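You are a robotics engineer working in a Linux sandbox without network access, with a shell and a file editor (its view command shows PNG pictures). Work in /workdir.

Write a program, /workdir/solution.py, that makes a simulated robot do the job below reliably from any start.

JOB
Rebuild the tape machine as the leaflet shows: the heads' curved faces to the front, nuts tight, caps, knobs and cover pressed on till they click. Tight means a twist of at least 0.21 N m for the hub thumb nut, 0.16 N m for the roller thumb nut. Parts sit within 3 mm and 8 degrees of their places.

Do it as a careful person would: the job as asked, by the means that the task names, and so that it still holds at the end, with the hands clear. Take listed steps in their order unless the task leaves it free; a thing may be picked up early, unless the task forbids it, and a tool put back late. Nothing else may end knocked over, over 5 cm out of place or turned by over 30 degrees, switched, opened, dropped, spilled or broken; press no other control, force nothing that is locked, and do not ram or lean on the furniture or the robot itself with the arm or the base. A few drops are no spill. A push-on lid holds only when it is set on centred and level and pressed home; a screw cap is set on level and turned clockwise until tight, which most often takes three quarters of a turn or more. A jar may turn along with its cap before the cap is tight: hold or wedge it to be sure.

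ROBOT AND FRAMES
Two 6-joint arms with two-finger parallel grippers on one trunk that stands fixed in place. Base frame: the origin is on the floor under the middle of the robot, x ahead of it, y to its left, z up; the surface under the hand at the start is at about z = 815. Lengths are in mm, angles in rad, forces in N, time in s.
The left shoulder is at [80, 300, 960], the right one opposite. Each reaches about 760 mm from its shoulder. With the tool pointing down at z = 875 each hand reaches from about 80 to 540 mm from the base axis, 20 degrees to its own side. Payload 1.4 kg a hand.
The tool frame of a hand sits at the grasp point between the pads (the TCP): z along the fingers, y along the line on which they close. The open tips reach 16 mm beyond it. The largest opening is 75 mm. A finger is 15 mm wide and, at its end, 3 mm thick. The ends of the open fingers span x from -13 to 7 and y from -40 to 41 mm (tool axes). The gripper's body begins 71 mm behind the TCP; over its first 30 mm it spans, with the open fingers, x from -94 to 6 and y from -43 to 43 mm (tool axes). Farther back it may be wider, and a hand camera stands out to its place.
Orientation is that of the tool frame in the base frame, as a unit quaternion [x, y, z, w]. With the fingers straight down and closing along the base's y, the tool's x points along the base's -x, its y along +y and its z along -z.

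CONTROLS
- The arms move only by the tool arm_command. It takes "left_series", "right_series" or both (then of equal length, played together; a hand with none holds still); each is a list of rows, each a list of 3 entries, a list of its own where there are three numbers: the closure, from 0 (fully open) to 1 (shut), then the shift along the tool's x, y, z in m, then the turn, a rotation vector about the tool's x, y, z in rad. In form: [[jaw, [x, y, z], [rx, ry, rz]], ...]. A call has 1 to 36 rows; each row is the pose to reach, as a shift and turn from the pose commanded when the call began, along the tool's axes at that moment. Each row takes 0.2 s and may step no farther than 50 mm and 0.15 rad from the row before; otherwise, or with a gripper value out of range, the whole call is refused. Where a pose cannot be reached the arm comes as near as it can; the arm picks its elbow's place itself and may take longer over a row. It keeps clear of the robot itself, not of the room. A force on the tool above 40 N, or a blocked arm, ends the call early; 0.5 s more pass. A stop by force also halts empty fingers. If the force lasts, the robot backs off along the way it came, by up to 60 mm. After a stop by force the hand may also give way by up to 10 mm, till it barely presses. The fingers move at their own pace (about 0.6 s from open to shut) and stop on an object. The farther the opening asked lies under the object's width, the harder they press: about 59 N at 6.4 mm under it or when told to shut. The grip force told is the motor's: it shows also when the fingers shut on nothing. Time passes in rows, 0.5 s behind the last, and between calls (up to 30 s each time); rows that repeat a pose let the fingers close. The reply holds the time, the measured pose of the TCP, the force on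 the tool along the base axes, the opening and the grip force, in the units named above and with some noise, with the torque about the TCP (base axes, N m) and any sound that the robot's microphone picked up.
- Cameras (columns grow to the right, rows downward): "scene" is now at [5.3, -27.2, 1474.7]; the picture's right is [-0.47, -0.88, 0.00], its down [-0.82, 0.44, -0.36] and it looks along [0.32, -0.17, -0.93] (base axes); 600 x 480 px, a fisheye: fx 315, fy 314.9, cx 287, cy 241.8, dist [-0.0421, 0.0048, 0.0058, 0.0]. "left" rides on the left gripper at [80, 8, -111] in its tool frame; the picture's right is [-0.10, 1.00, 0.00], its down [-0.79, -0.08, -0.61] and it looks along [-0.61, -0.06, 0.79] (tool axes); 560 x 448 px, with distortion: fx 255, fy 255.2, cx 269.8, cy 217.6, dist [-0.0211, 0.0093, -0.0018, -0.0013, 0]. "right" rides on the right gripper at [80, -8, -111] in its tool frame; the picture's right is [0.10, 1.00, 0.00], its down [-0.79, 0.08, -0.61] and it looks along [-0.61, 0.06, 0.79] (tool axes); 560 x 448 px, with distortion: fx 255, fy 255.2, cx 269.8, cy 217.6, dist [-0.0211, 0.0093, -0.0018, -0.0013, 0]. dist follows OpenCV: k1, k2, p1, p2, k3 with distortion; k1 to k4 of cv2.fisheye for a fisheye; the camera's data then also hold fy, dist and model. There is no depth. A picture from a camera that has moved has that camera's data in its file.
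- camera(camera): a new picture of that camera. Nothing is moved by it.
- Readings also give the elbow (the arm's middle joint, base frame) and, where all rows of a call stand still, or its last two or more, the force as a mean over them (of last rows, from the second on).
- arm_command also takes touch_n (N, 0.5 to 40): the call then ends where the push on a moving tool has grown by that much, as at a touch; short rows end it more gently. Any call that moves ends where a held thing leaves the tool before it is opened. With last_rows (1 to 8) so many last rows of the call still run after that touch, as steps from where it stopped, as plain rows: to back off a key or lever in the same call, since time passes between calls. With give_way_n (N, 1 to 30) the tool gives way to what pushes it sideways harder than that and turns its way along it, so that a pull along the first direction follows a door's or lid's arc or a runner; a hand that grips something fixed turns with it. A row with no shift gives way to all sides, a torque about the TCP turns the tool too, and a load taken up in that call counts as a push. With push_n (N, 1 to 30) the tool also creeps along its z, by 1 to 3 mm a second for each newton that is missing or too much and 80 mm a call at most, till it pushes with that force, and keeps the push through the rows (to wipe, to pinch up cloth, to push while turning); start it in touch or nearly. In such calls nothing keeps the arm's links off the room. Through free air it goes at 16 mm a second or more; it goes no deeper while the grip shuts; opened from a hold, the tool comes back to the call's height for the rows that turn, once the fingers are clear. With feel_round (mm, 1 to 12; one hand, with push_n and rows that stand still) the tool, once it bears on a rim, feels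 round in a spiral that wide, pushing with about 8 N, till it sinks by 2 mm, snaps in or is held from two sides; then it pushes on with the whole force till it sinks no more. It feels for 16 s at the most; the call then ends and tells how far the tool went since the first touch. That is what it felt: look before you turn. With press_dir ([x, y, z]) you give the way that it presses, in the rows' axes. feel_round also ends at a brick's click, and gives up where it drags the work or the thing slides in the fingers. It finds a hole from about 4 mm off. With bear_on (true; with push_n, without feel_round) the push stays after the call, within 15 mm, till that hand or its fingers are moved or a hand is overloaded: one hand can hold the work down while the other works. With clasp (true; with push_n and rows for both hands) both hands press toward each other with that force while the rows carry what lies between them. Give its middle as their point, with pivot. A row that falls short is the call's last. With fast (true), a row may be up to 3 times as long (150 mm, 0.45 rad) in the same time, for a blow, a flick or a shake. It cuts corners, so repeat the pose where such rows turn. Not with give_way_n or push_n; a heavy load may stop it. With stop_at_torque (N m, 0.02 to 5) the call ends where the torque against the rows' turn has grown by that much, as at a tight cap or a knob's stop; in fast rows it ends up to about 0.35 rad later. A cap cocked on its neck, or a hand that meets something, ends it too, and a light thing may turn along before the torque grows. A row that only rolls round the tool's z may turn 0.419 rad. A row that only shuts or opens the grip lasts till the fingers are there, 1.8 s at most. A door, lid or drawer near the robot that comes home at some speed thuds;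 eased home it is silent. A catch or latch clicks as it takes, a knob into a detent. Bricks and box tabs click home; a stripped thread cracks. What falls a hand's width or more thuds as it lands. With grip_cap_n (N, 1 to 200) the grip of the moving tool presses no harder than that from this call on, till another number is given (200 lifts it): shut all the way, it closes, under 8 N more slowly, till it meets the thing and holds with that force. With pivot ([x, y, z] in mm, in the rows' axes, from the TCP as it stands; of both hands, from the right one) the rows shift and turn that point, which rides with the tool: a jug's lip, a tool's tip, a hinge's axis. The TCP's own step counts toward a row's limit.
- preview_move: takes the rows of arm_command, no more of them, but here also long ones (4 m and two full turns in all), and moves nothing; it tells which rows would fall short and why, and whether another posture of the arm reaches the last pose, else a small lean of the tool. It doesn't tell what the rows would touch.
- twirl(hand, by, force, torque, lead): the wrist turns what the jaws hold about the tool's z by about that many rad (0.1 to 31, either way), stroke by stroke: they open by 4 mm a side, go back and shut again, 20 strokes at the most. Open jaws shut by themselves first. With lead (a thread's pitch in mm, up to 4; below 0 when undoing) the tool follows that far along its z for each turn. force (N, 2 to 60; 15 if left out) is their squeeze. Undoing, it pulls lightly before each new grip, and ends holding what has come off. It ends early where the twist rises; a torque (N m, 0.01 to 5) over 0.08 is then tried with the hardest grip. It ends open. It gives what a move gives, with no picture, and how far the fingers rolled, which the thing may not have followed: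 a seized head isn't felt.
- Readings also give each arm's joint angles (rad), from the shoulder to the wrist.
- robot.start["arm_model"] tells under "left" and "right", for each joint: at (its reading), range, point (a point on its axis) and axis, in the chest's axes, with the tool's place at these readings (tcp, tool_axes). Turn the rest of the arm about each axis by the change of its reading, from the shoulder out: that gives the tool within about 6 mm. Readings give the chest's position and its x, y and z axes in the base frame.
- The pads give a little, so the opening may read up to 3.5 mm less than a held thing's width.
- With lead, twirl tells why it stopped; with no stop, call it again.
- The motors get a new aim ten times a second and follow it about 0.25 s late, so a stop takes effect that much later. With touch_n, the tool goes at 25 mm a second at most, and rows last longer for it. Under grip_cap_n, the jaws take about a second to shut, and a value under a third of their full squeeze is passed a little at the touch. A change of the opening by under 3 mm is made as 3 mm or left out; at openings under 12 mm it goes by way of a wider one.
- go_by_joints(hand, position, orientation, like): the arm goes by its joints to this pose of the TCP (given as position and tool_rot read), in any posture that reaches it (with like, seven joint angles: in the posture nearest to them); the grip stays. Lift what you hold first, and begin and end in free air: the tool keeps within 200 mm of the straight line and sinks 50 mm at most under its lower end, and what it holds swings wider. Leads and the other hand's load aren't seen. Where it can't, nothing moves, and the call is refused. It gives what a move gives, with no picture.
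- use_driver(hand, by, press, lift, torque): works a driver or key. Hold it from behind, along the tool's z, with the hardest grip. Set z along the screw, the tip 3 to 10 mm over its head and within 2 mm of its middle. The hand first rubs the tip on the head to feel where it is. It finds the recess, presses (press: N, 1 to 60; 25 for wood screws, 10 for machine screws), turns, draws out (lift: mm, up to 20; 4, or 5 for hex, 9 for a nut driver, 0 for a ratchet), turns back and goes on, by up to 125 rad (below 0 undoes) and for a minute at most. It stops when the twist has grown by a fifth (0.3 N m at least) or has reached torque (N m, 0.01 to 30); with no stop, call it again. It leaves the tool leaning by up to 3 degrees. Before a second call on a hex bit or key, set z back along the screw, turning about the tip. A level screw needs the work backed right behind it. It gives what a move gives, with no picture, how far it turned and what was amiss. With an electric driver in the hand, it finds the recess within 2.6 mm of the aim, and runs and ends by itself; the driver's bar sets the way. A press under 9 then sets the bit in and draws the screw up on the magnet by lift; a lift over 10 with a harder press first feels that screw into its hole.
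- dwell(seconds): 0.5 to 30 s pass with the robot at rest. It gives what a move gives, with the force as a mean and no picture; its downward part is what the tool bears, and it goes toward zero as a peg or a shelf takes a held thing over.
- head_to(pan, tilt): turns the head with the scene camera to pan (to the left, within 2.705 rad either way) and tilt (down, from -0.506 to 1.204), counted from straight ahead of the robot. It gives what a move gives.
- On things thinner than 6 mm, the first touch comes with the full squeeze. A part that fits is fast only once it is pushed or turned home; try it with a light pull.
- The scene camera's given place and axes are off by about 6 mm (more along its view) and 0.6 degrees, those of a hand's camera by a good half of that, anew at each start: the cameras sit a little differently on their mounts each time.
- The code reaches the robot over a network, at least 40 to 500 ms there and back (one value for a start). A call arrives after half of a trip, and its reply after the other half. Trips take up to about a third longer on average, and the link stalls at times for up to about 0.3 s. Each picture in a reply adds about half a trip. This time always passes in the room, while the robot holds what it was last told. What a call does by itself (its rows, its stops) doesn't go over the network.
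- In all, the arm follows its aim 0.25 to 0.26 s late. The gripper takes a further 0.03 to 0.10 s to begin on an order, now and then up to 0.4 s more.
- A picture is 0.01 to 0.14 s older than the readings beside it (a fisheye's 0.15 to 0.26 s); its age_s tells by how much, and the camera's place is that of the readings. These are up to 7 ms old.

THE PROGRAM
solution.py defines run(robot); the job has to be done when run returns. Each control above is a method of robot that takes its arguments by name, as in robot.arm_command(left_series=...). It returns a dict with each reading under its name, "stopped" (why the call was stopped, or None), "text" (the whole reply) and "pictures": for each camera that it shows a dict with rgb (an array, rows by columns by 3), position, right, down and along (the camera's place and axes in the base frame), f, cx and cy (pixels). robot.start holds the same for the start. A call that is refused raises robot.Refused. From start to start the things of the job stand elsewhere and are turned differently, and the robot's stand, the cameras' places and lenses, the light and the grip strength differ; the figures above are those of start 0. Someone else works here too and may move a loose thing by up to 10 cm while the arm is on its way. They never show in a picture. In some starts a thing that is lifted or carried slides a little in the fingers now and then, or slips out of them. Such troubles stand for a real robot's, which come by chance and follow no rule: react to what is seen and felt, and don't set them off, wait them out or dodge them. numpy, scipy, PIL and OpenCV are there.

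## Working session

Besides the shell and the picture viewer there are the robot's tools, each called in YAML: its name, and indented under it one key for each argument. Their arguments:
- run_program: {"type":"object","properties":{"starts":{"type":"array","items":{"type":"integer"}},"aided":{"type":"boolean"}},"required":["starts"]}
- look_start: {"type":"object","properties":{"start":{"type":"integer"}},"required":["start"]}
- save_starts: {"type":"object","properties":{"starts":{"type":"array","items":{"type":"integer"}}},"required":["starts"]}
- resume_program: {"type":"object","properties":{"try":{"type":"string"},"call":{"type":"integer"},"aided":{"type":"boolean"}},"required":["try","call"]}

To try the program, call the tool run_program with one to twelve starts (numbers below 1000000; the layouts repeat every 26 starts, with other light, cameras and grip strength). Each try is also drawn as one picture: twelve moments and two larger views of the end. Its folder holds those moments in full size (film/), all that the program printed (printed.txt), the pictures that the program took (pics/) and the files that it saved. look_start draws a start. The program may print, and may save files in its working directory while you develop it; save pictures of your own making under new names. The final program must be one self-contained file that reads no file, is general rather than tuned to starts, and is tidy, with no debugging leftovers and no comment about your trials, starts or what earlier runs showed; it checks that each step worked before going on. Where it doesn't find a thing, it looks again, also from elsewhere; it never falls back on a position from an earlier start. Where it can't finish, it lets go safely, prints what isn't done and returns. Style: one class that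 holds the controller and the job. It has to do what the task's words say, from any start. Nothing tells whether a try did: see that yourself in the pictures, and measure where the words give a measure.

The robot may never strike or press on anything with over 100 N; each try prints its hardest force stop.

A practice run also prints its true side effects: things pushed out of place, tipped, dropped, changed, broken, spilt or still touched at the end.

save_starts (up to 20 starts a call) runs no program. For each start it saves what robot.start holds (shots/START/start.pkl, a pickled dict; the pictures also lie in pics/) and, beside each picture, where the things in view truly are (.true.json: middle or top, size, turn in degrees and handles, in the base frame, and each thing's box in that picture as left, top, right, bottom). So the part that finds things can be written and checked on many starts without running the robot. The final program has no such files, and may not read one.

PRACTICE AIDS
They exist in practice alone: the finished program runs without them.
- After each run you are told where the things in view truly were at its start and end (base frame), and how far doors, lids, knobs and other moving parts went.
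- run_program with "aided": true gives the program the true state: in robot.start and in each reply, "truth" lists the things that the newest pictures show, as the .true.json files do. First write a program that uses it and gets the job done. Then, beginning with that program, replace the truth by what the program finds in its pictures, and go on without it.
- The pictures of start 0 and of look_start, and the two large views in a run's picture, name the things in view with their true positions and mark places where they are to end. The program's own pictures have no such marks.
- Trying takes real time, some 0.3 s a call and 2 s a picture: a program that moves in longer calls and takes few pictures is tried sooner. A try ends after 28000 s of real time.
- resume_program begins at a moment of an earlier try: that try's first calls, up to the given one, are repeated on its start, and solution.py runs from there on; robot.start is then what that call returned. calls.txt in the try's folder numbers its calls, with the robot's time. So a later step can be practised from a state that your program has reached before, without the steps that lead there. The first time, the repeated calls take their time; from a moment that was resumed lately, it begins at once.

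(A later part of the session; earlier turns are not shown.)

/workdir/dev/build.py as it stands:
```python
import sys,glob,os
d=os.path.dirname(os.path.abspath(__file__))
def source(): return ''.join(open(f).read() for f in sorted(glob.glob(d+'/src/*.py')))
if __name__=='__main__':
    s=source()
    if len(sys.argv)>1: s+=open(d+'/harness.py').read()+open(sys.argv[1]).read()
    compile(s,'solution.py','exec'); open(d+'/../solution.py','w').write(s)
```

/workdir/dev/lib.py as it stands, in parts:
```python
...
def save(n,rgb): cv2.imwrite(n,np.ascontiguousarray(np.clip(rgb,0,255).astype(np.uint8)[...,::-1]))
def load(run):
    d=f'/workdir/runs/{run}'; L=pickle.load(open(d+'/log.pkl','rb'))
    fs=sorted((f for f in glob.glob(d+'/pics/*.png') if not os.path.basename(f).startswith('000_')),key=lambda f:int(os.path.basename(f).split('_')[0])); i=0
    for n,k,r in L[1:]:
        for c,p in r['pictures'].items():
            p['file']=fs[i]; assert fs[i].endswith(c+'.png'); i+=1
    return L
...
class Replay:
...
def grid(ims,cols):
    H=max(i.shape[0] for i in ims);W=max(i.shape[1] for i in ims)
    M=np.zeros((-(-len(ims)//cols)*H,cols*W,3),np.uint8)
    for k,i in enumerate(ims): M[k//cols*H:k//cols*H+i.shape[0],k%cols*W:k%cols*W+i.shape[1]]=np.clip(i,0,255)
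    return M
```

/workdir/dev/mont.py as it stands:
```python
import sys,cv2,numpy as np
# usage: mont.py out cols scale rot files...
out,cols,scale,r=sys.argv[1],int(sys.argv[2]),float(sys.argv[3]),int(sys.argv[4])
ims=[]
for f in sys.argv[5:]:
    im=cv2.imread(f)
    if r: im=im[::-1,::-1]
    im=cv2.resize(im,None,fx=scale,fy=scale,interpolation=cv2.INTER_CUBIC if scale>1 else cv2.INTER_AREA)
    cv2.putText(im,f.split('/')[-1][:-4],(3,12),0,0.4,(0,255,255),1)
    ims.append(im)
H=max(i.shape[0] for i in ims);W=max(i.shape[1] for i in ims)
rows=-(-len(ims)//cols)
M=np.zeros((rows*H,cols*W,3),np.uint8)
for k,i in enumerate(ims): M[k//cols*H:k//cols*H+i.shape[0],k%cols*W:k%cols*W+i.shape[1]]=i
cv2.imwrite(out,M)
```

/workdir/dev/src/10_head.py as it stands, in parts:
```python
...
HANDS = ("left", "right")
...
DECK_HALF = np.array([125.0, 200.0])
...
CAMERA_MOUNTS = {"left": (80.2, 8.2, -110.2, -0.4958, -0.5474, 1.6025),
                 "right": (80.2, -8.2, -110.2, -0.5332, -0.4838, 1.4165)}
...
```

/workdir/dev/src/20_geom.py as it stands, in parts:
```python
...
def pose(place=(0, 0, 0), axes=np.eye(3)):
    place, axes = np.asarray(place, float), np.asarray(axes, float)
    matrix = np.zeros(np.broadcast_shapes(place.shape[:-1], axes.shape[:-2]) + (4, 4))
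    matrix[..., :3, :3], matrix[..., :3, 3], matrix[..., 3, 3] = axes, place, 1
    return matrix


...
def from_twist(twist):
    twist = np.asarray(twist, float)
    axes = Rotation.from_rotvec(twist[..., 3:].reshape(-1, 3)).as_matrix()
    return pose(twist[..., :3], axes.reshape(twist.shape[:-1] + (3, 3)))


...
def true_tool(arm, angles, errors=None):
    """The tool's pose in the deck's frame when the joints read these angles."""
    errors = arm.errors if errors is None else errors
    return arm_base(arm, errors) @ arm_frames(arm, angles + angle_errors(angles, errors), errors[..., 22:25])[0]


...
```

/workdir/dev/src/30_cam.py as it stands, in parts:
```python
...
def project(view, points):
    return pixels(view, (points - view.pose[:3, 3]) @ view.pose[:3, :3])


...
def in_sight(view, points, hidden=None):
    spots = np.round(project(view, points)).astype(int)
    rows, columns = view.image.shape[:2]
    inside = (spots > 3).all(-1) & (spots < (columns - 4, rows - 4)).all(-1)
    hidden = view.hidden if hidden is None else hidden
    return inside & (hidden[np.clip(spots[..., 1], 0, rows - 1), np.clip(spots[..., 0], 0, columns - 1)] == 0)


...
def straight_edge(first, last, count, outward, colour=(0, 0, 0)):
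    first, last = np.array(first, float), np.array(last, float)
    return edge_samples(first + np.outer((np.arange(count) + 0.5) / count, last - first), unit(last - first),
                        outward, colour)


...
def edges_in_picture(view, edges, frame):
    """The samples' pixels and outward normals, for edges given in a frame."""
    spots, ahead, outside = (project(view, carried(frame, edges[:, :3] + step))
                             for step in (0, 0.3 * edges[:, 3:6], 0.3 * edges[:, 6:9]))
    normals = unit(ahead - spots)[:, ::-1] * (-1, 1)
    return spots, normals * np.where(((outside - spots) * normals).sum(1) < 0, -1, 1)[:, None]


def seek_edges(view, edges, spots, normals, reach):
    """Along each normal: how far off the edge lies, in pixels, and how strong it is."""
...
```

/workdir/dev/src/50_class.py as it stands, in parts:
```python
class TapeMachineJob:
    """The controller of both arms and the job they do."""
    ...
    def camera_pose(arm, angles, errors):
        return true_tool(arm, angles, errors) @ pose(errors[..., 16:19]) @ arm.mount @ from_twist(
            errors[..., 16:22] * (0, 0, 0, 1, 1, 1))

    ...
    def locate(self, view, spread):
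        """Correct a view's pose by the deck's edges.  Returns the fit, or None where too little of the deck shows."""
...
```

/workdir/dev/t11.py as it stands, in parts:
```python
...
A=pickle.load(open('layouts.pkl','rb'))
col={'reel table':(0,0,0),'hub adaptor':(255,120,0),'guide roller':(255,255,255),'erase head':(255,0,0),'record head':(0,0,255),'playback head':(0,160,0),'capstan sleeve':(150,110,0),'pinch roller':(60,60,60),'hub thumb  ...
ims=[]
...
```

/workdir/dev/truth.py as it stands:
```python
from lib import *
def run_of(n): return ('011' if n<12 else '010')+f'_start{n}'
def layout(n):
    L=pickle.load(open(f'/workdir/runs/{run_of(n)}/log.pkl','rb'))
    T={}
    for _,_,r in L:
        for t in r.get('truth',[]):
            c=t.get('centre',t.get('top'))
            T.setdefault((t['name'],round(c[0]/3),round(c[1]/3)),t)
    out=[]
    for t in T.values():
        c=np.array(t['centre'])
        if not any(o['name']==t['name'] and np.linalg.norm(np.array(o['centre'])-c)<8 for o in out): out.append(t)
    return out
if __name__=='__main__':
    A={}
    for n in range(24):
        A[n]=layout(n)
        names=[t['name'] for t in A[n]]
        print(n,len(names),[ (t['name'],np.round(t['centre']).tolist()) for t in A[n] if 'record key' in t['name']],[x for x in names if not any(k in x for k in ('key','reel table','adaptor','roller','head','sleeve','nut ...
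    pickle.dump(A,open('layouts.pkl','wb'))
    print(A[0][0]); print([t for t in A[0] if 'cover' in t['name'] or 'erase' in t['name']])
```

View /tmp/a.png

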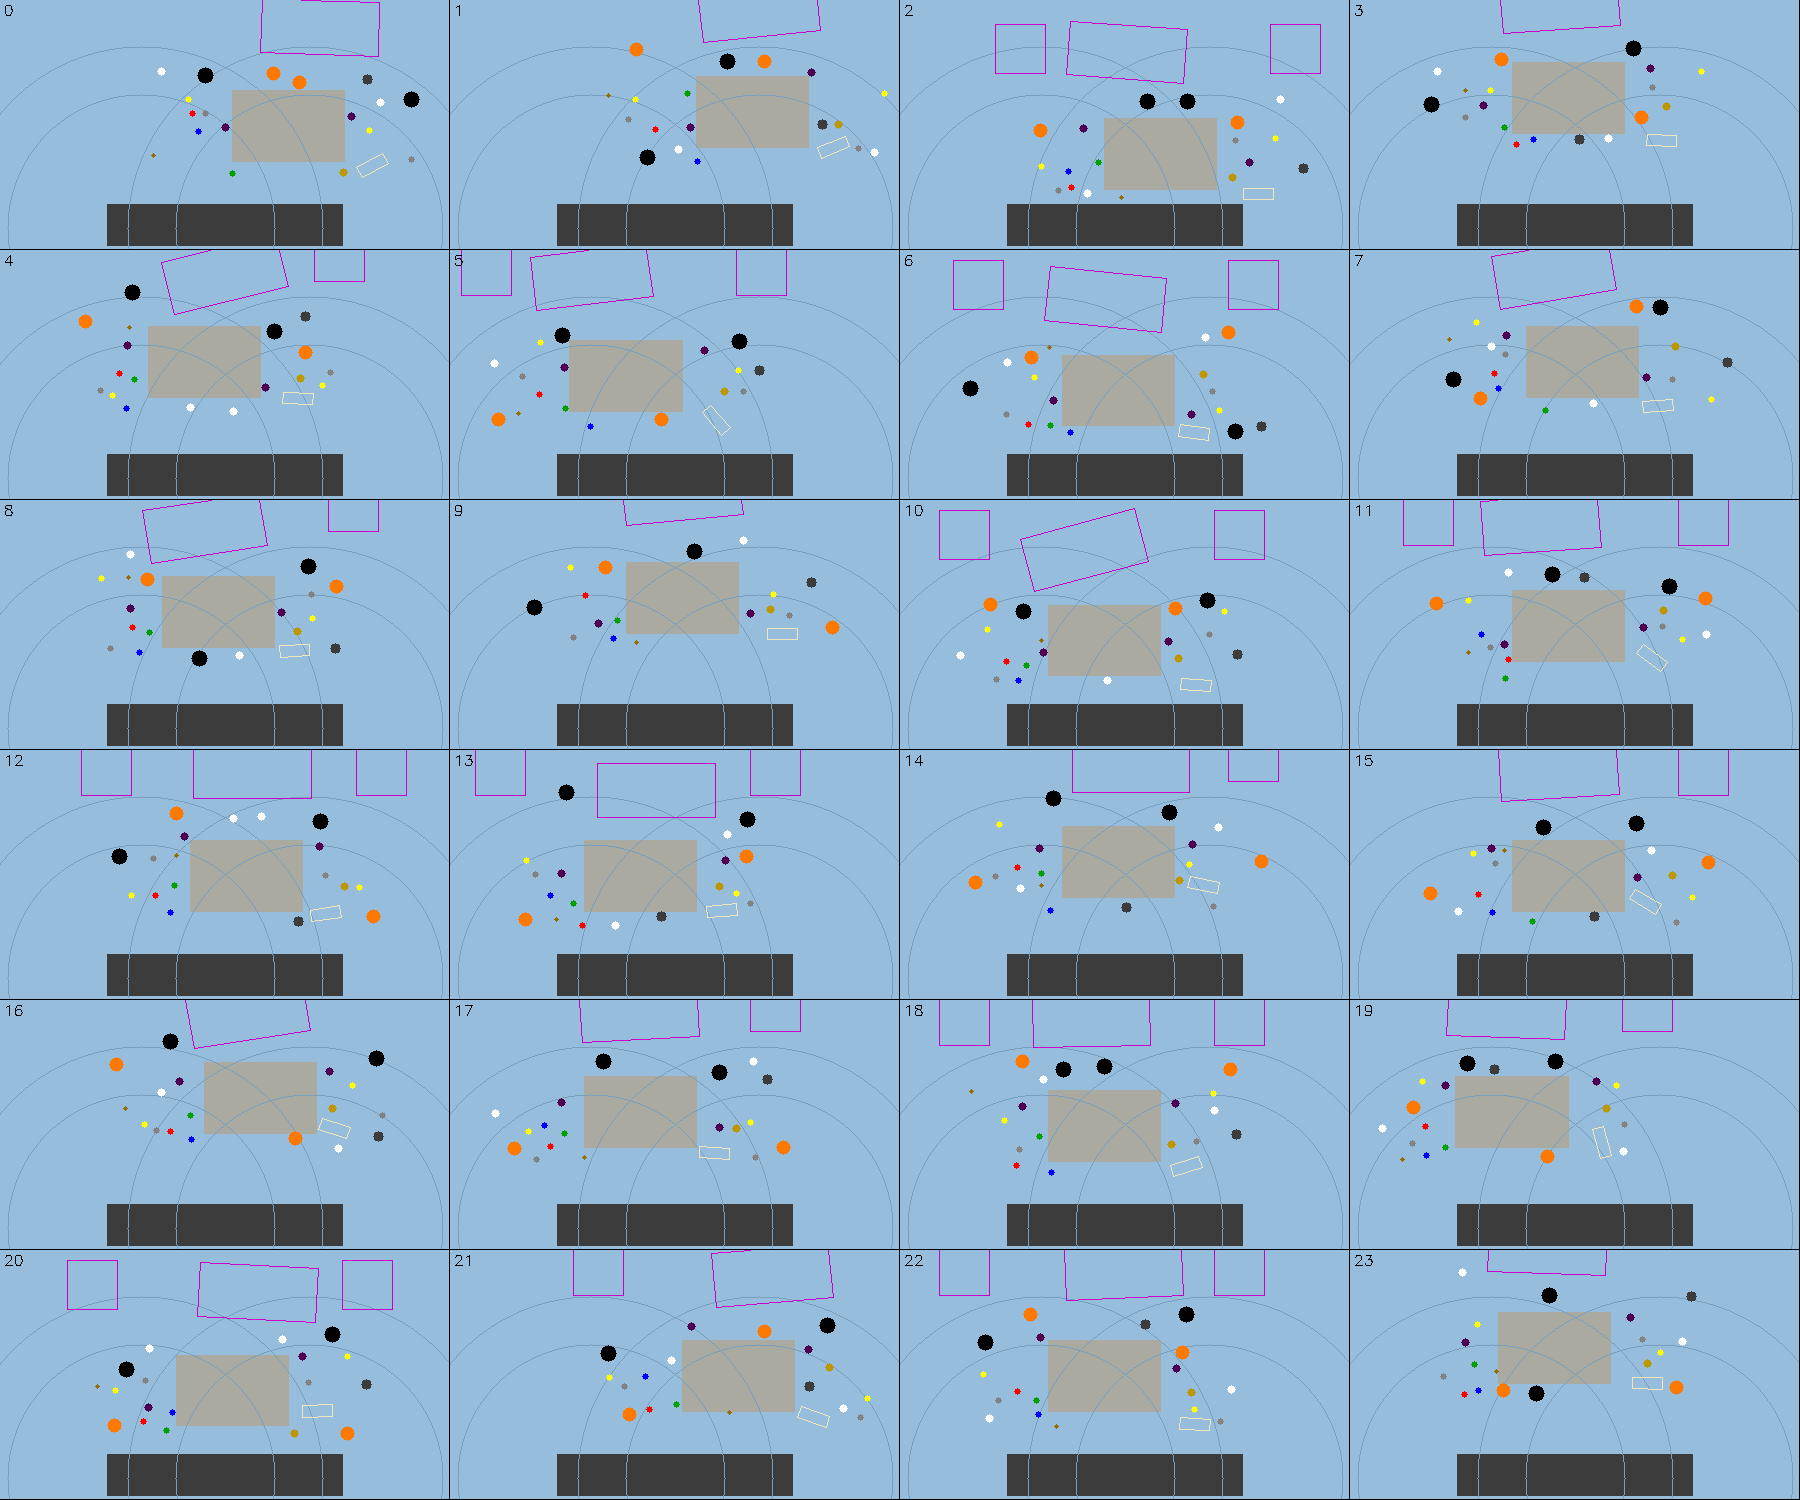

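```bash
cd /workdir/dev; cat > t12.py <<'E'
from lib import *
A=pickle.load(open('layouts.pkl','rb'))
for n in range(24):
    k=[t for t in A[n] if 'record key' in t['name']][0]['centre']; d=np.array((k[0]+126,k[1]+144,810))
    o=[]
    for t in A[n]:
        if any(x in t['name'] for x in('key','leaflet','spool','diff')): continue
        c=np.array(t['centre'])-d
        g=np.linalg.norm(np.maximum(np.abs(c[:2])-DECK_HALF,0))-t['size'][1]/2
        if g<14: o.append(f"{t['name']}({c[0]:.0f},{c[1]:.0f}) {g:.0f}")
    print(n,d[:2],'; '.join(o))
E
OMP_NUM_THREADS=1 python3 t12.py; cd ..; python3 dev/mont.py /tmp/a.png 3 1 1 runs/010_start21/pics/{017,020,022,025,027,035}_left.png
```

```text
0 [ 425. -225.] hub thumb nut(-7,225) 9; hub thumb nut(35,-228) 12; hub adaptor(154,-40) 5
1 [ 475. -275.] hub thumb nut(-57,219) 3; hub thumb nut(141,-212) 4
2 [ 325. -125.] playback head(-31,218) 6
3 [525.  25.] guide roller(-144,-146) 5; record head(-147,125) 10; pinch roller(-147,-42) 4
4 [475.  75.] hub thumb nut(-90,-220) 4
5 [425. 175.] reel table(143,226) 4; hub adaptor(-155,-125) 6; playback head(-117,215) 4; hub thumb nut(31,218) 2
6 [375.  25.] hub thumb nut(-38,229) 13
7 [475. -25.] guide roller(-149,-40) 10
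8 [475.  25.] reel table(-166,67) 13; hub thumb nut(-2,-227) 11
9 [525. -25.] reel table(166,-46) 13
10 [375.  75.] guide roller(-145,-14) 6; hub thumb nut(-44,216) 0; hub thumb nut(-5,-229) 13
11 [425.  25.] erase head(-120,213) 2; hub thumb nut(-65,228) 12
12 [425. -75.] hub thumb nut(141,218) 8
13 [425. 125.] pinch roller(-143,-75) 0
14 [475.  25.] roller thumb nut(-67,-220) 7
15 [425.  25.] pinch roller(-145,-93) 2
16 [ 525. -125.] hub adaptor(-144,-128) -5
17 [475. 125.] 
18 [425.  75.] 
19 [475. 225.] hub adaptor(-160,-127) 11; pinch roller(152,61) 9
20 [375. -25.] record head(-81,213) 2
21 [ 425. -225.] playback head(-102,220) 8; capstan sleeve(-131,30) -2; hub adaptor(159,-95) 10
22 [425.  75.] 
23 [525.  75.] reel table(-161,64) 8; hub adaptor(-153,180) 4; capstan sleeve(-84,205) -3[ WARN:0@0.017] global loadsave.cpp:275 findDecoder imread_('runs/010_start21/pics/020_left.png'): can't open/read file: check file path/integrity
Traceback (most recent call last):
  File "/workdir/dev/mont.py", line 7, in <module>
    if r: im=im[::-1,::-1]
             ~~^^^^^^^^^^^
TypeError: 'NoneType' object is not subscriptable
```

View /tmp/a.png

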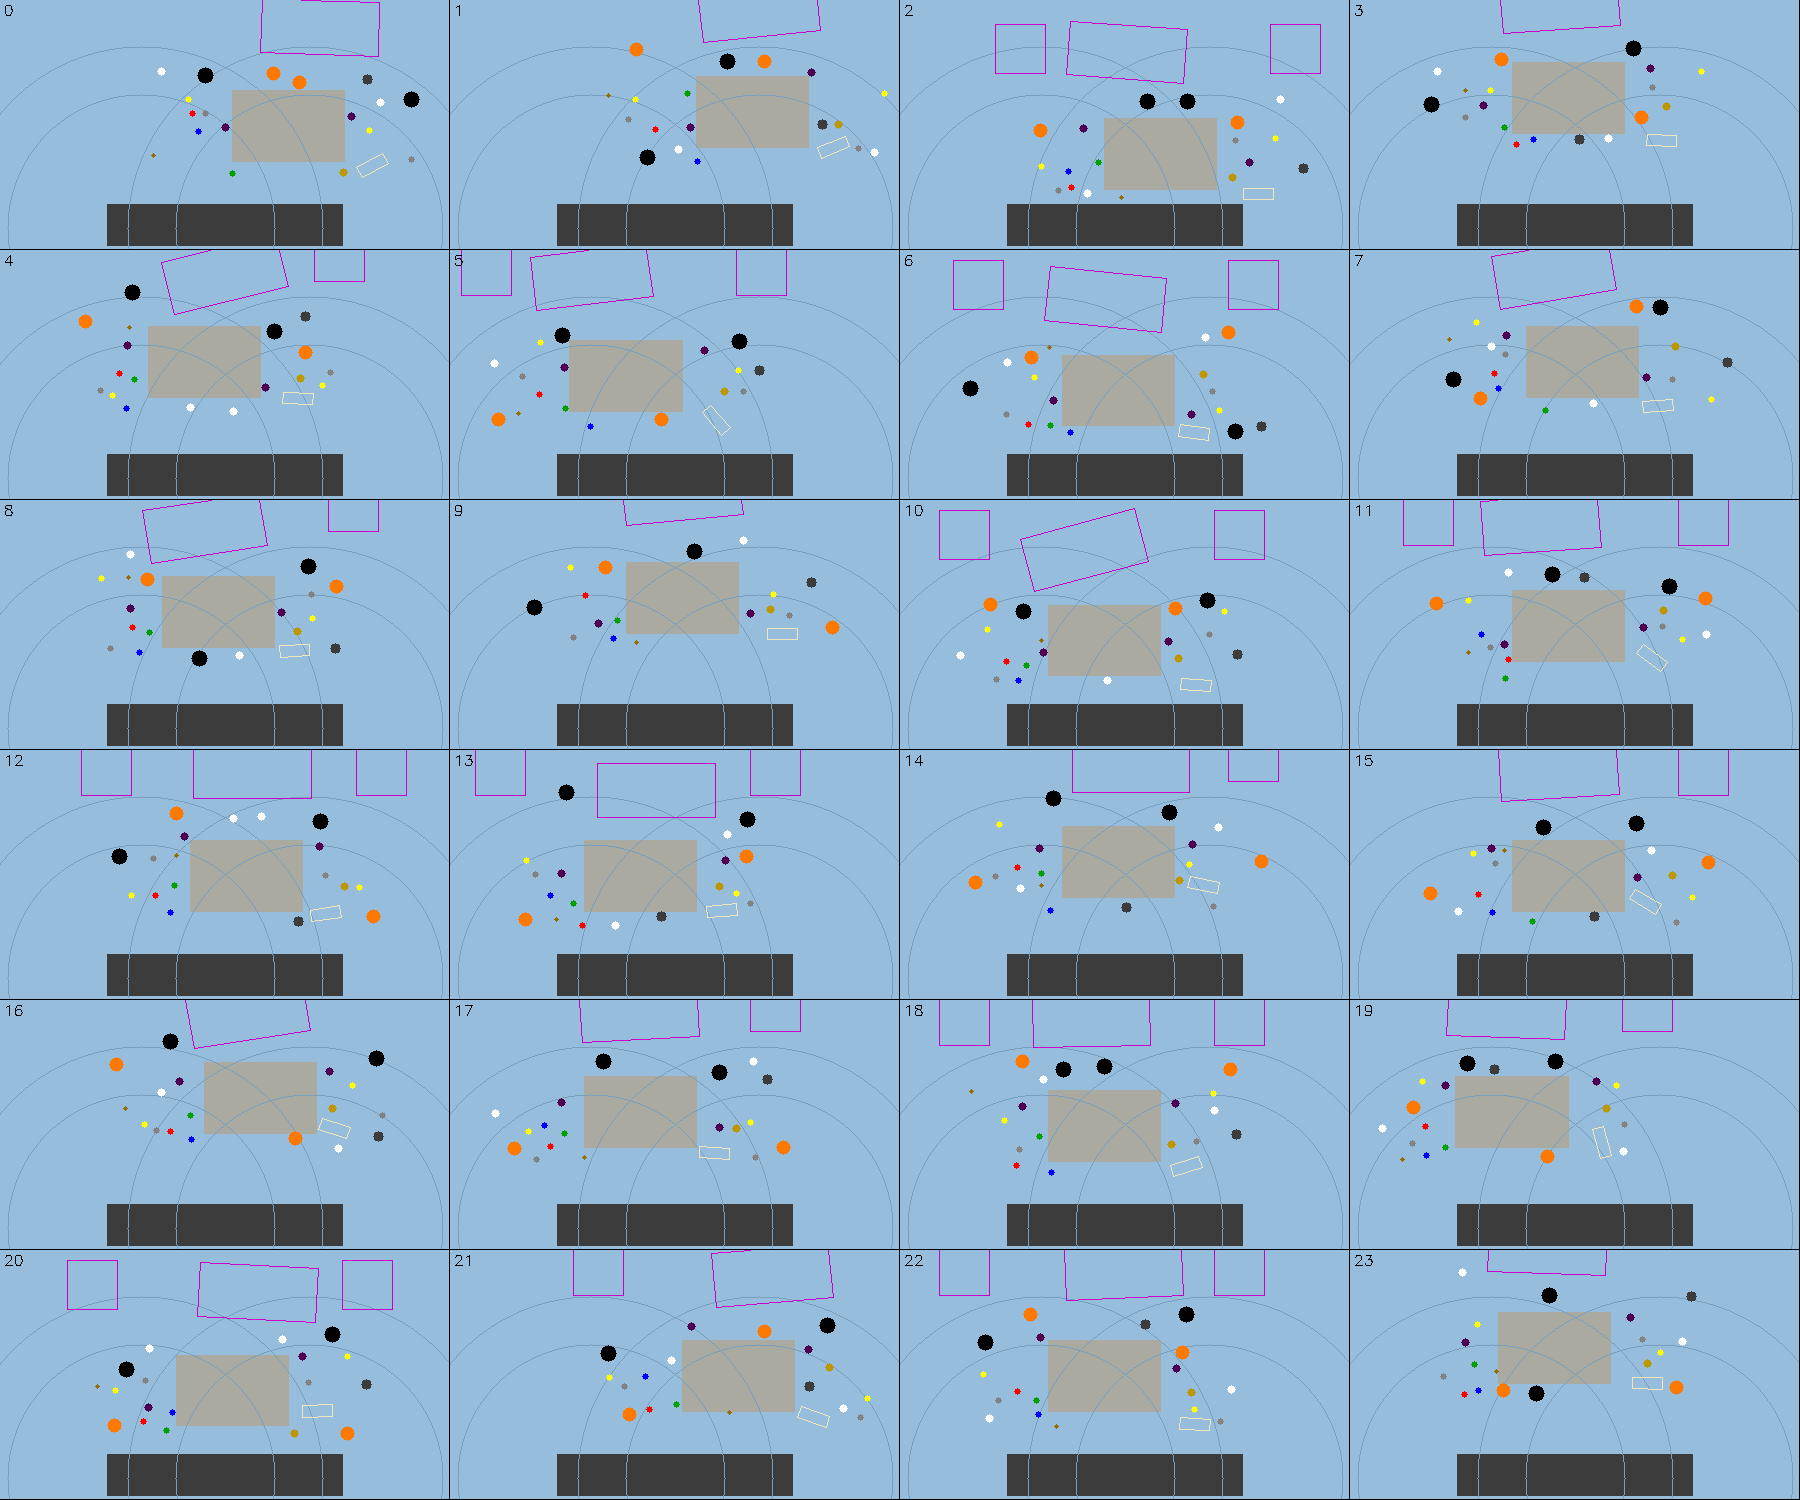

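```bash
cd /workdir/dev; cat > views.py <<'E'
from truth import *
def survey_views(n):
    """all views of the e2 survey with calibrated poses"""
    R=Replay(run_of(n)); J=TapeMachineJob(R); J.things_in_the_way=lambda v:[]
    V=[]; tp=J.take_picture
    def take(c):
        v=tp(c); v.camera=c; v.opening=J.arms[c].opening if c!='scene' else None; V.append(v); return v
    J.take_picture=take
    g=dict(globals()); g['say']=lambda *a:None; g['TapeMachineJob']=lambda r:J
    exec(open('e2.py').read(),g); g['experiment'](R)
    for v in V:
        if v.camera=='scene':
            if not v.located: J.locate(v,np.diag([8]*3+[0.015]*3)**2)
        elif not v.located:
            v.pose=J.camera_pose(v.arm,v.angles,v.arm.errors); v.tool=true_tool(v.arm,v.angles)
    return J,V
if __name__=='__main__':
    import sys
    A=pickle.load(open('layouts.pkl','rb'))
    os.makedirs('cache',exist_ok=True)
    for n in map(int,sys.argv[1:]):
        J,V=survey_views(n)
        k=[t for t in A[n] if 'record key' in t['name']][0]['centre']; d=np.array((k[0]+126,k[1]+144,810))
        T=[dict(t,centre=np.array(t['centre'])-d) for t in A[n] if 'key' not in t['name']]
        out=[]
        for v in V:
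            w=dict(vars(v)); w['image']=v.image.astype(np.uint8); w['arm']=None; w.pop('fit',None); out.append(w)
        pickle.dump(dict(views=out,truth=T,deck=d,arms={h:vars(a) for h,a in J.arms.items()}),open(f'cache/{n}.pkl','wb'))
        print(n,''.join('+' if v.located else '-' for v in V))
E
export OMP_NUM_THREADS=1; (python3 views.py 0 1 2 3 4 5 6 7 8 9 10 11 > /tmp/v1.txt 2>&1 &  python3 views.py 12 13 14 15 16 17 18 19 20 21 22 23 > /tmp/v2.txt 2>&1; wait); cat /tmp/v1.txt /tmp/v2.txt; du -sh cache
cat >> lib.py <<'E'
def cached(n):
    C=pickle.load(open(f'/workdir/dev/cache/{n}.pkl','rb'))
    C['views']=[Record(**{**w,'image':w['image'].astype(np.float32)}) for w in C['views']]
    C['arms']={h:Record(**a) for h,a in C['arms'].items()}
    return Record(**C)
def crop(v,p,half_mm,size=200,rot=None):
    """crop round a 3D point"""
    c=project(v,np.array([p],float))[0]; dist=np.linalg.norm(v.pose[:3,3]-p); s=half_mm/dist*v.focal[0]/(size/2)
    if rot is None: rot=not v.fisheye
    g=(np.arange(size)-size/2+.5)*s*(-1 if rot else 1)
    m=np.stack(np.broadcast_arrays(c[0]+g[None],c[1]+g[:,None]),-1).astype(np.float32)
    im=cv2.remap(v.image,m[...,0],m[...,1],cv2.INTER_CUBIC)
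    return im,(lambda q:(project(v,q)-c)/s*(-1 if rot else 1)+size/2-.5)
E
```

```text
0 +++----++++-+++++++--+
1 +++----++++-+++++++--+
2 +++----++++-+-+-+++--+
3 +++-+-+++++-+-+++++-++
4 +++-+-+++++---+++++-++
5 +++-+-+++++----++++-+-
6 +++-+-+++++---+++++-+-
7 +++---+++++-+-+++++-++
8 +++-+-+---+-+-+-+++-++
9 +++-+-+++++-+-+++++-++
10 +++-+-+++++----++++-+-
11 +++-+-+++++---+++++-++
12 +++---+++++-+-+++++--+
13 +++-+-+++++---+++++-+-
14 +++-+-+++++-+-+++++-++
15 +++-+-+++++---+++++-++
16 +++---++++--+++++++--+
17 +++-+++++++---+++++-+-
18 +++-+-+++++---+++++-+-
19 +++-+++++++----++++-+-
20 +++---+++++-+-+++++--+
21 +++----++++-+++++++--+
22 +++-+-+++++---+++++-+-
23 +++-+-+++++---+++++-++
619M	cache
```

```bash
cd /workdir/dev; cat > t13.py <<'E'
from lib import *
ims=[]
for n,name,p in [(16,'adaptor',(-144,-128,-57)),(21,'sleeve',(-131,30,-58)),(23,'sleeve',(-84,205,-58)),(10,'nut',(-44,216,-62))]:
    C=cached(n); p=np.array(p,float)
    vs=[v for v in C.views if in_sight(v,p[None],v.hidden)[0]]
    def vis(v):
        e=v.pose[:3,3]; q=p+(e-p)*(0-p[2])/(e[2]-p[2]); return (np.abs(q[:2])>DECK_HALF).any()
    vs=sorted(vs,key=lambda v:(not vis(v),np.linalg.norm(v.pose[:3,3]-p)))[:4]
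    for k in range(4): ims.append(crop(vs[min(k,len(vs)-1)],p,70,260)[0]*1.3)
save('/tmp/a.png',grid(ims,4))
E
OMP_NUM_THREADS=1 python3 t13.py && echo ok
```

```text
ok
```

View /tmp/a.png

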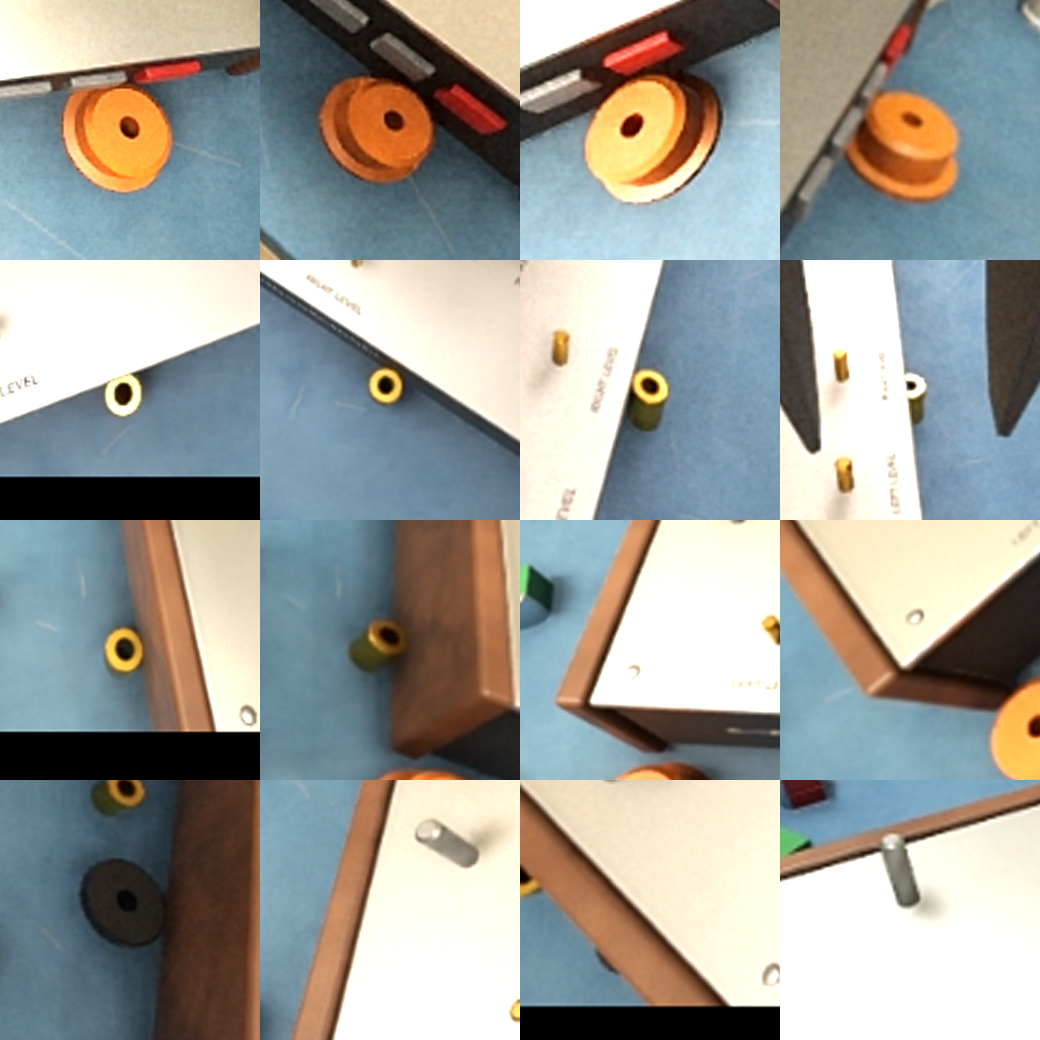

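```bash
cd /workdir/dev; cat > t14.py <<'E'
from lib import *
import sys
best={}
for n in range(24):
    C=cached(n)
    for t in C.truth:
        p=t['centre']
        for v in C.views:
            if v.fisheye or not v.located: continue
            e=v.pose[:3,3]
            box=p+np.array([(a,b,c) for a in(1,-1) for b in (1,-1) for c in (1,-1)])*max(t['size'])*0.6
            if not in_sight(v,box).all(): continue
            qs=box[:,None]+(e-box)[:,None]*np.linspace(0,1,60)[None,:,None]
            if ((np.abs(qs[...,:2])<DECK_HALF).all(-1)&(qs[...,2]<0)).any(): continue
            d=np.linalg.norm(e-p); el=np.arcsin((e-p)[2]/d)
            c=np.linalg.norm(project(v,p[None])[0]-v.centre)
            im=crop(v,p,max(t['size'])*0.62+6,190)[0]
            best.setdefault(t['name'],[]).append((d,el,n,im))
ims=[]
names=['reel table','hub adaptor','guide roller','roller cap','hub thumb nut','roller thumb nut','pinch roller','capstan sleeve','level knob','erase head','record head','playback head','head cover']
for k in names:
    b=best[k]
    sel=sorted([x for x in b if x[1]>1.1],key=lambda x:x[0])[:1]+sorted([x for x in b if .8<x[1]<=1.1],key=lambda x:x[0])[:1]+sorted([x for x in b if x[1]<=.8],key=lambda x:x[0])[:2]
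    for x in sel+[sel[-1]]*(4-len(sel)):
        im=255*(np.clip(x[3],0,255)/255)**0.75; im=np.ascontiguousarray(im.astype(np.uint8)); cv2.putText(im,f'{k[:12]} {x[2]} d{x[0]:.0f} e{x[1]*57:.0f}',(2,10),0,0.35,(255,255,0),1); ims.append(im)
save('/tmp/a.png',grid(ims,8))
E
OMP_NUM_THREADS=1 python3 t14.py && echo ok
```

```text
ok
```

View /tmp/a.png

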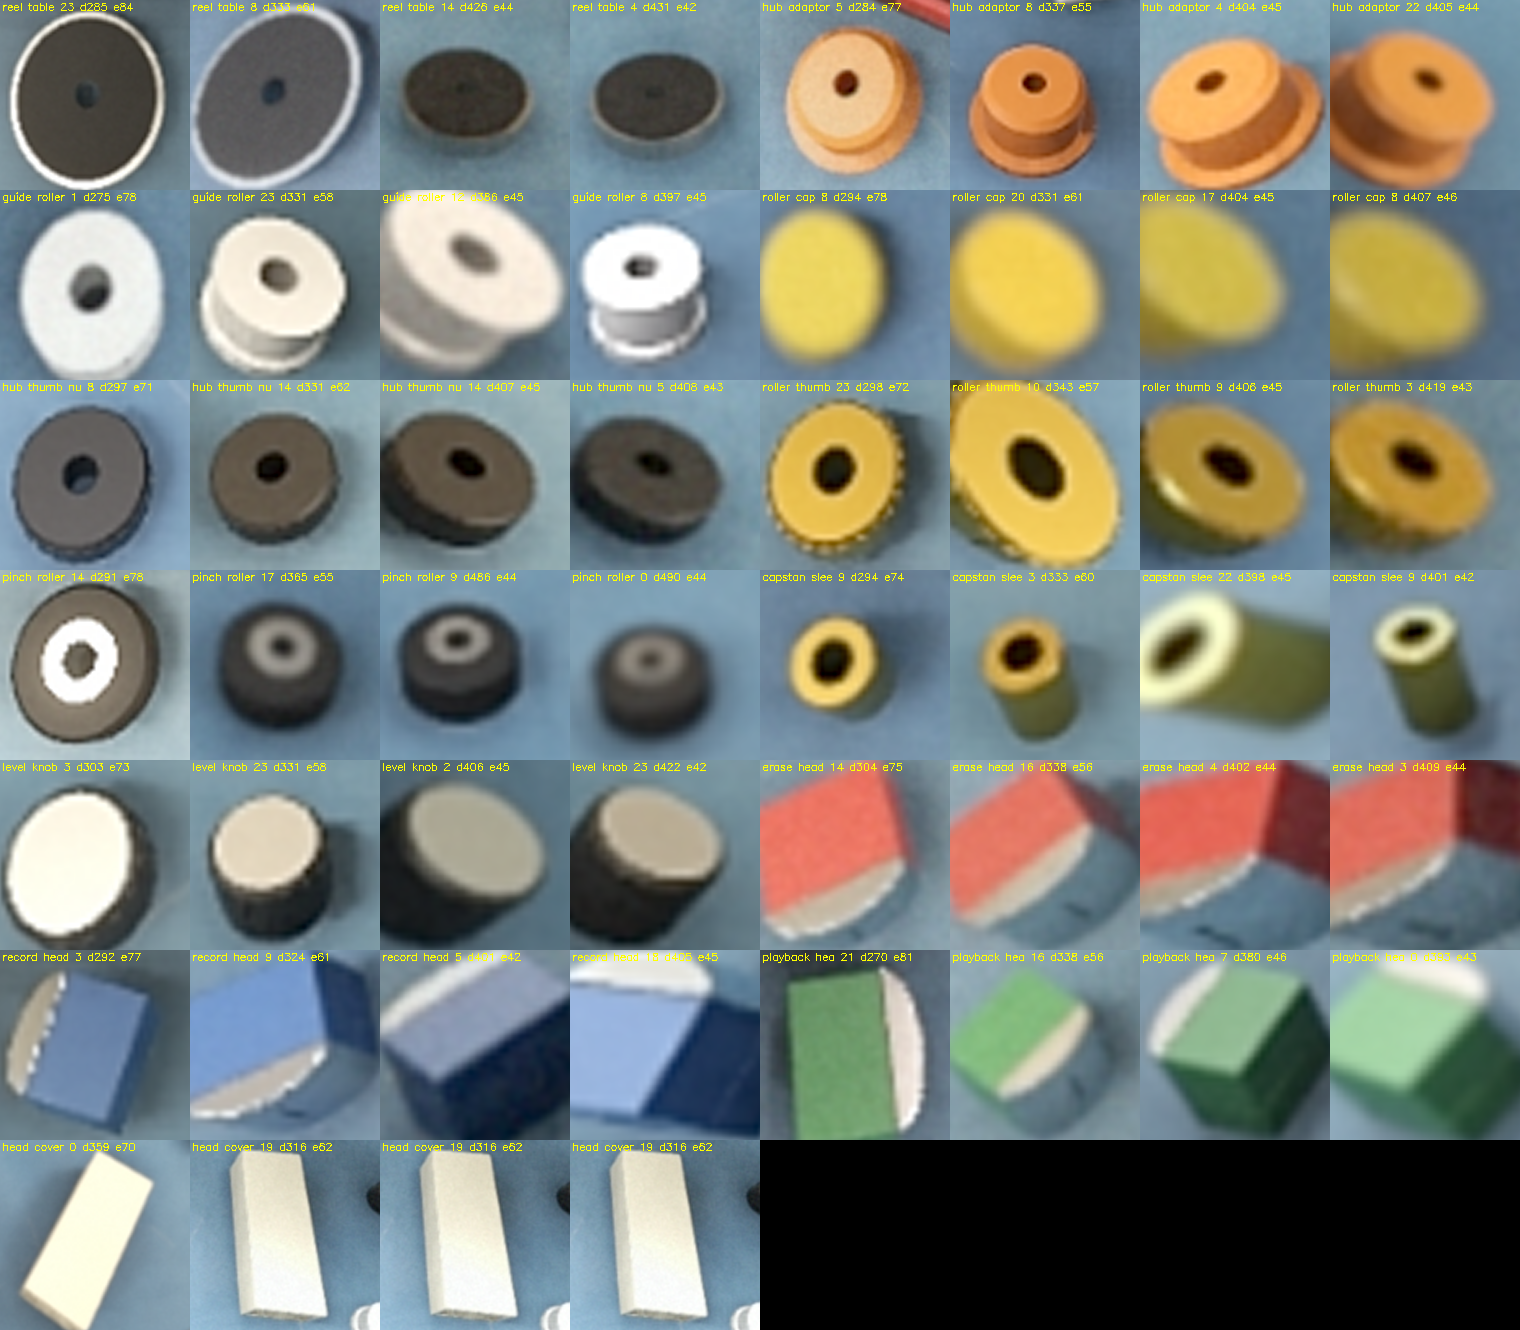

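```bash
cd /workdir/dev; cat > t15.py <<'E'
from lib import *
C=cached(12); ims=[]
for i in (7,8,9):
    v=C.views[i]; print(v.camera,v.opening)
    im=(255*(v.image/255)**0.6)[::-1,::-1][:260,40:520]
    ims.append(cv2.resize(im,None,fx=1.8,fy=1.8,interpolation=cv2.INTER_CUBIC))
fs=sorted(glob.glob('/workdir/runs/009_start2/pics/*.png')); print([os.path.basename(f) for f in fs])
save('/tmp/a.png',grid(ims,2))
E
OMP_NUM_THREADS=1 python3 t15.py && echo ok
```

```text
left 75.0
left 40.0
left 0.0
['000_left.png', '000_right.png', '000_scene.png', '006_scene.png', '009_left.png', '011_left.png', '014_left.png', '016_left.png', '019_left.png', '023_right.png', '026_right.png', '028_right.png', '030_right.png', '033_right.png', '035_right.png', '042_right.png', '043_left.png', '045_right.png', '046_left.png', '049_right.png', '050_left.png', '052_right.png', '053_left.png']
ok
```

View /tmp/a.png

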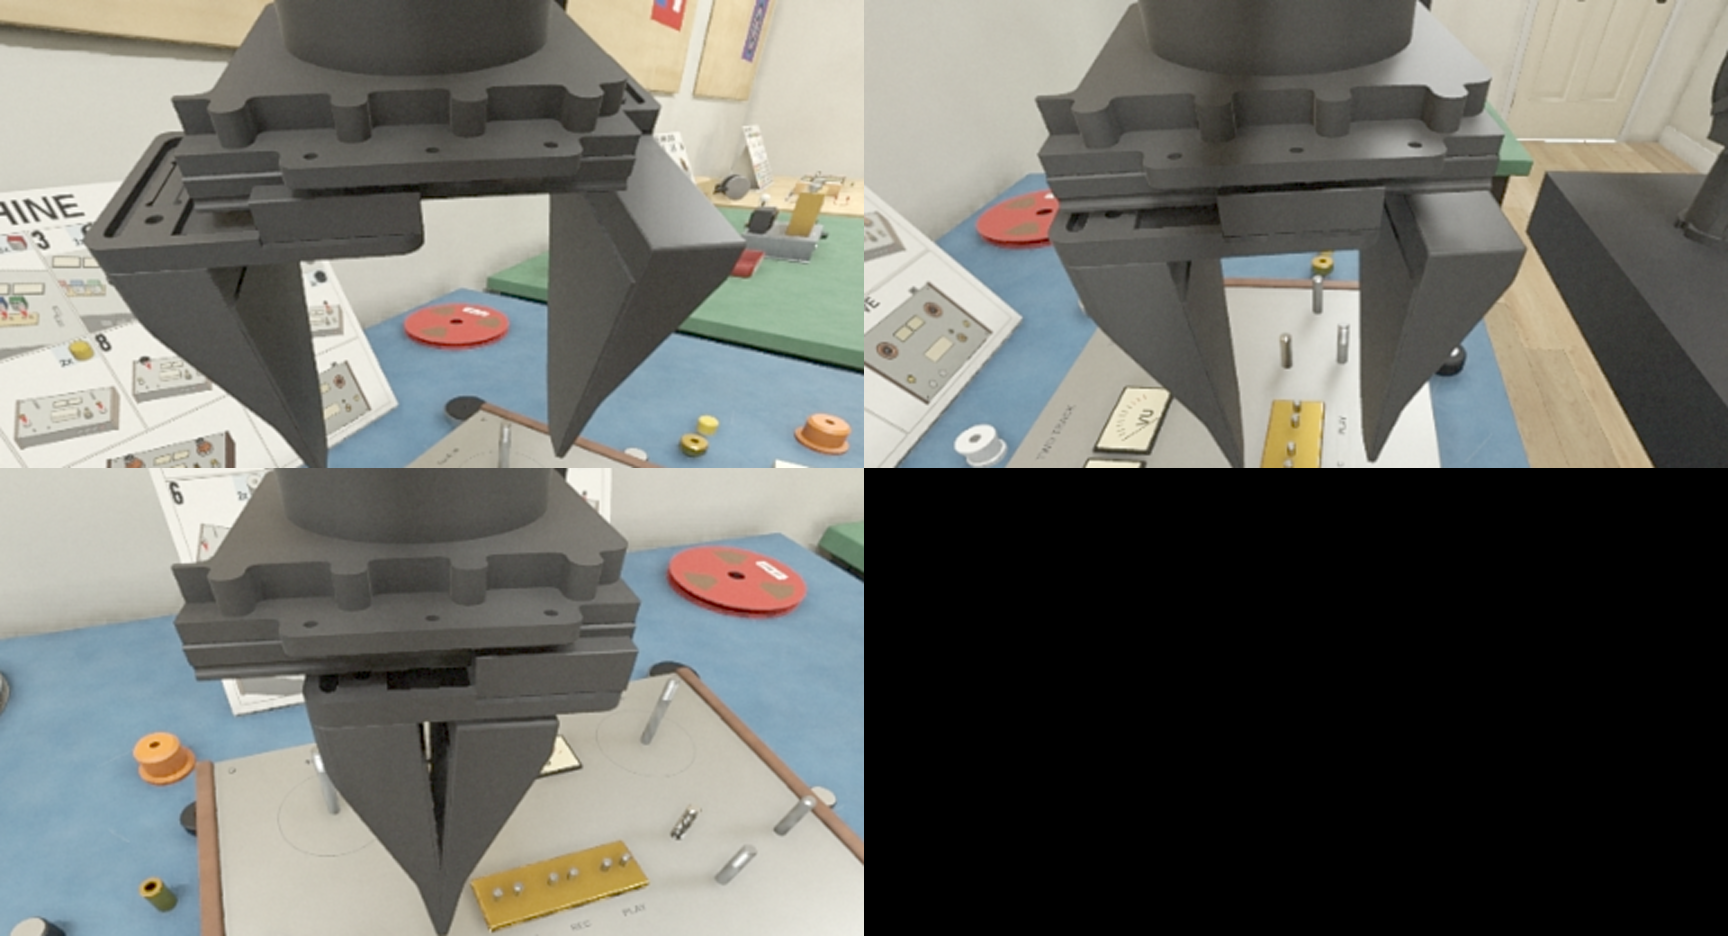

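```bash
cd /workdir/dev; cat > t16.py <<'E'
from lib import *
from scipy.optimize import least_squares
ZI=np.array([14,7,0,-10,-20.]); ZO=np.array([14,7,0,-10,-20,-40.])
M=np.r_[[-5,-11,-18,-28,-38],[2,4,6,9.5,13.5,26],0.0]
def edges(M,op):
    out=[]
    for s in (1,-1):
        h=op/2+M[11]
        for pts,o in ((np.c_[M[:5],s*h+0*ZI,ZI],(0,-s,0)),(np.c_[6+0*ZO,s*(h+M[5:11]),ZO],(0,s,0))):
            for a,b in zip(pts,pts[1:]): out.append(straight_edge(a,b,6,o,(.33,.33,.33)))
    return np.vstack(out)
data=[]
for n in range(0,24):
    C=cached(n)
    for h in HANDS:
        vs=[v for v in C.views if v.camera==h and v.opening>30]
        for v in vs: v.image=v.image.astype(np.uint8); v.hidden=v.gripper=None
        data.append(Record(n=n,h=h,vs=vs,e=C.arms[h].errors[16:22].copy(),cal=C.arms[h].errors[16:22].copy(),sd=np.sqrt(np.diag(C.arms[h].spread))[16:22]))
def campose(h,e): return pose(e[:3])@from_twist(CAMERA_MOUNTS[h])@from_twist(e*(0,0,0,1,1,1))
for it,reach in enumerate((8,5,3,2)):
    H=np.zeros((12,12)); g=np.zeros(12); res=[]
    for d in data:
        obs=[]
        for v in d.vs:
            w=Record(**vars(v)); w.image=v.image.astype(np.float32); w.pose=campose(d.h,d.e); E=edges(M,v.opening)
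            sp,nm=edges_in_picture(w,E,np.eye(4)); off,st=seek_edges(w,E,sp,nm,reach); obs.append((w,sp+off[:,None]*nm,nm,st>0.25))
        def r(x):
            o=[]
            for w,f,nm,ok in obs:
                w.pose=campose(d.h,x[:6]); o.append((((f-project(w,edges(x[6:],w.opening)[:,:3]))*nm).sum(1))[ok])
            return np.concatenate(o)
        x=np.r_[d.e,M]; nd=np.r_[[1e-2]*3,[1e-4]*3,[1e-2]*12]
        r0=r(x); Jc=np.array([(r(x+nd[i]*np.eye(18)[i])-r0)/nd[i] for i in range(18)]).T
        P=np.diag(1/np.r_[[2.5]*3,[.005]*3]**2); dx=np.zeros(6)
        for _ in range(6):
            W=1/(1+((r0+Jc[:,:6]@dx)/max(.4,reach/3-.3))**2)**2/1.0**2
            A=(Jc[:,:6].T*W)@Jc[:,:6]+P; b=-(Jc[:,:6].T*W)@r0-P@d.e; dx=np.linalg.solve(A,b)
        B=(Jc[:,:6].T*W)@Jc[:,6:]
        H+=(Jc[:,6:].T*W)@Jc[:,6:]-B.T@np.linalg.solve(A,B); g+=-(Jc[:,6:].T*W)@r0-B.T@np.linalg.solve(A,b)
        d.A,d.b,d.B=A,b,B; res.append(np.median(np.abs(r0+Jc[:,:6]@dx)))
    dM=np.linalg.solve(H+np.eye(12)*1e-2,g); M=M+dM
    for d in data: d.e=d.e+np.linalg.solve(d.A,d.b-d.B@dM)
    print(reach,np.median(res),max(res),M)
E_=np.array([d.e for d in data]); Cc=np.array([d.cal for d in data]); k=np.r_[1,1,1,1e3,1e3,1e3]
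for s in (0,1): print(HANDS[s],'mean',E_[s::2].mean(0)*k,'sd',E_[s::2].std(0)*k,'cal mean',Cc[s::2].mean(0)*k,'diff sd',(E_-Cc)[s::2].std(0)*k)
print('cal sd',np.mean([d.sd for d in data],0)*k)
E
OMP_NUM_THREADS=1 timeout 550 python3 t16.py
```

```text
8 0.8733555129025701 0.9906001272840008 [ -8.67 -15.97 -22.4  -27.95 -34.52   2.66   4.26   5.44   7.28  11.14  20.6    0.45]
5 0.23141318156105573 0.4239975908864392 [-10.06 -16.46 -21.59 -27.79 -34.28   2.47   3.73   4.98   6.76  10.8   19.17   0.57]
3 0.09905677718024733 0.23985221777579435 [ -9.85 -16.33 -21.44 -27.63 -34.14   2.48   3.72   4.96   6.73  10.79  19.18   0.56]
2 0.09713395201216166 0.2287595787637292 [ -9.58 -16.09 -21.24 -27.43 -33.96   2.5    3.74   4.98   6.75  10.8   19.19   0.54]
left mean [-0.44 -0.27  1.58 -0.2   1.41  0.78] sd [3.22 2.1  3.65 2.85 2.11 2.95] cal mean [ 0.01  0.35 -1.82 -1.   -2.45 -1.39] diff sd [1.12 0.86 2.96 2.45 1.51 2.58]
right mean [-0.78  1.18  2.16  1.79  1.19 -0.76] sd [2.5  2.16 3.03 3.05 2.69 2.83] cal mean [-0.17  0.94 -1.28 -0.29  2.65  1.49] diff sd [1.1  1.12 2.51 2.48 1.21 2.52]
cal sd [0.76 0.82 2.02 2.45 3.63 4.14]
```

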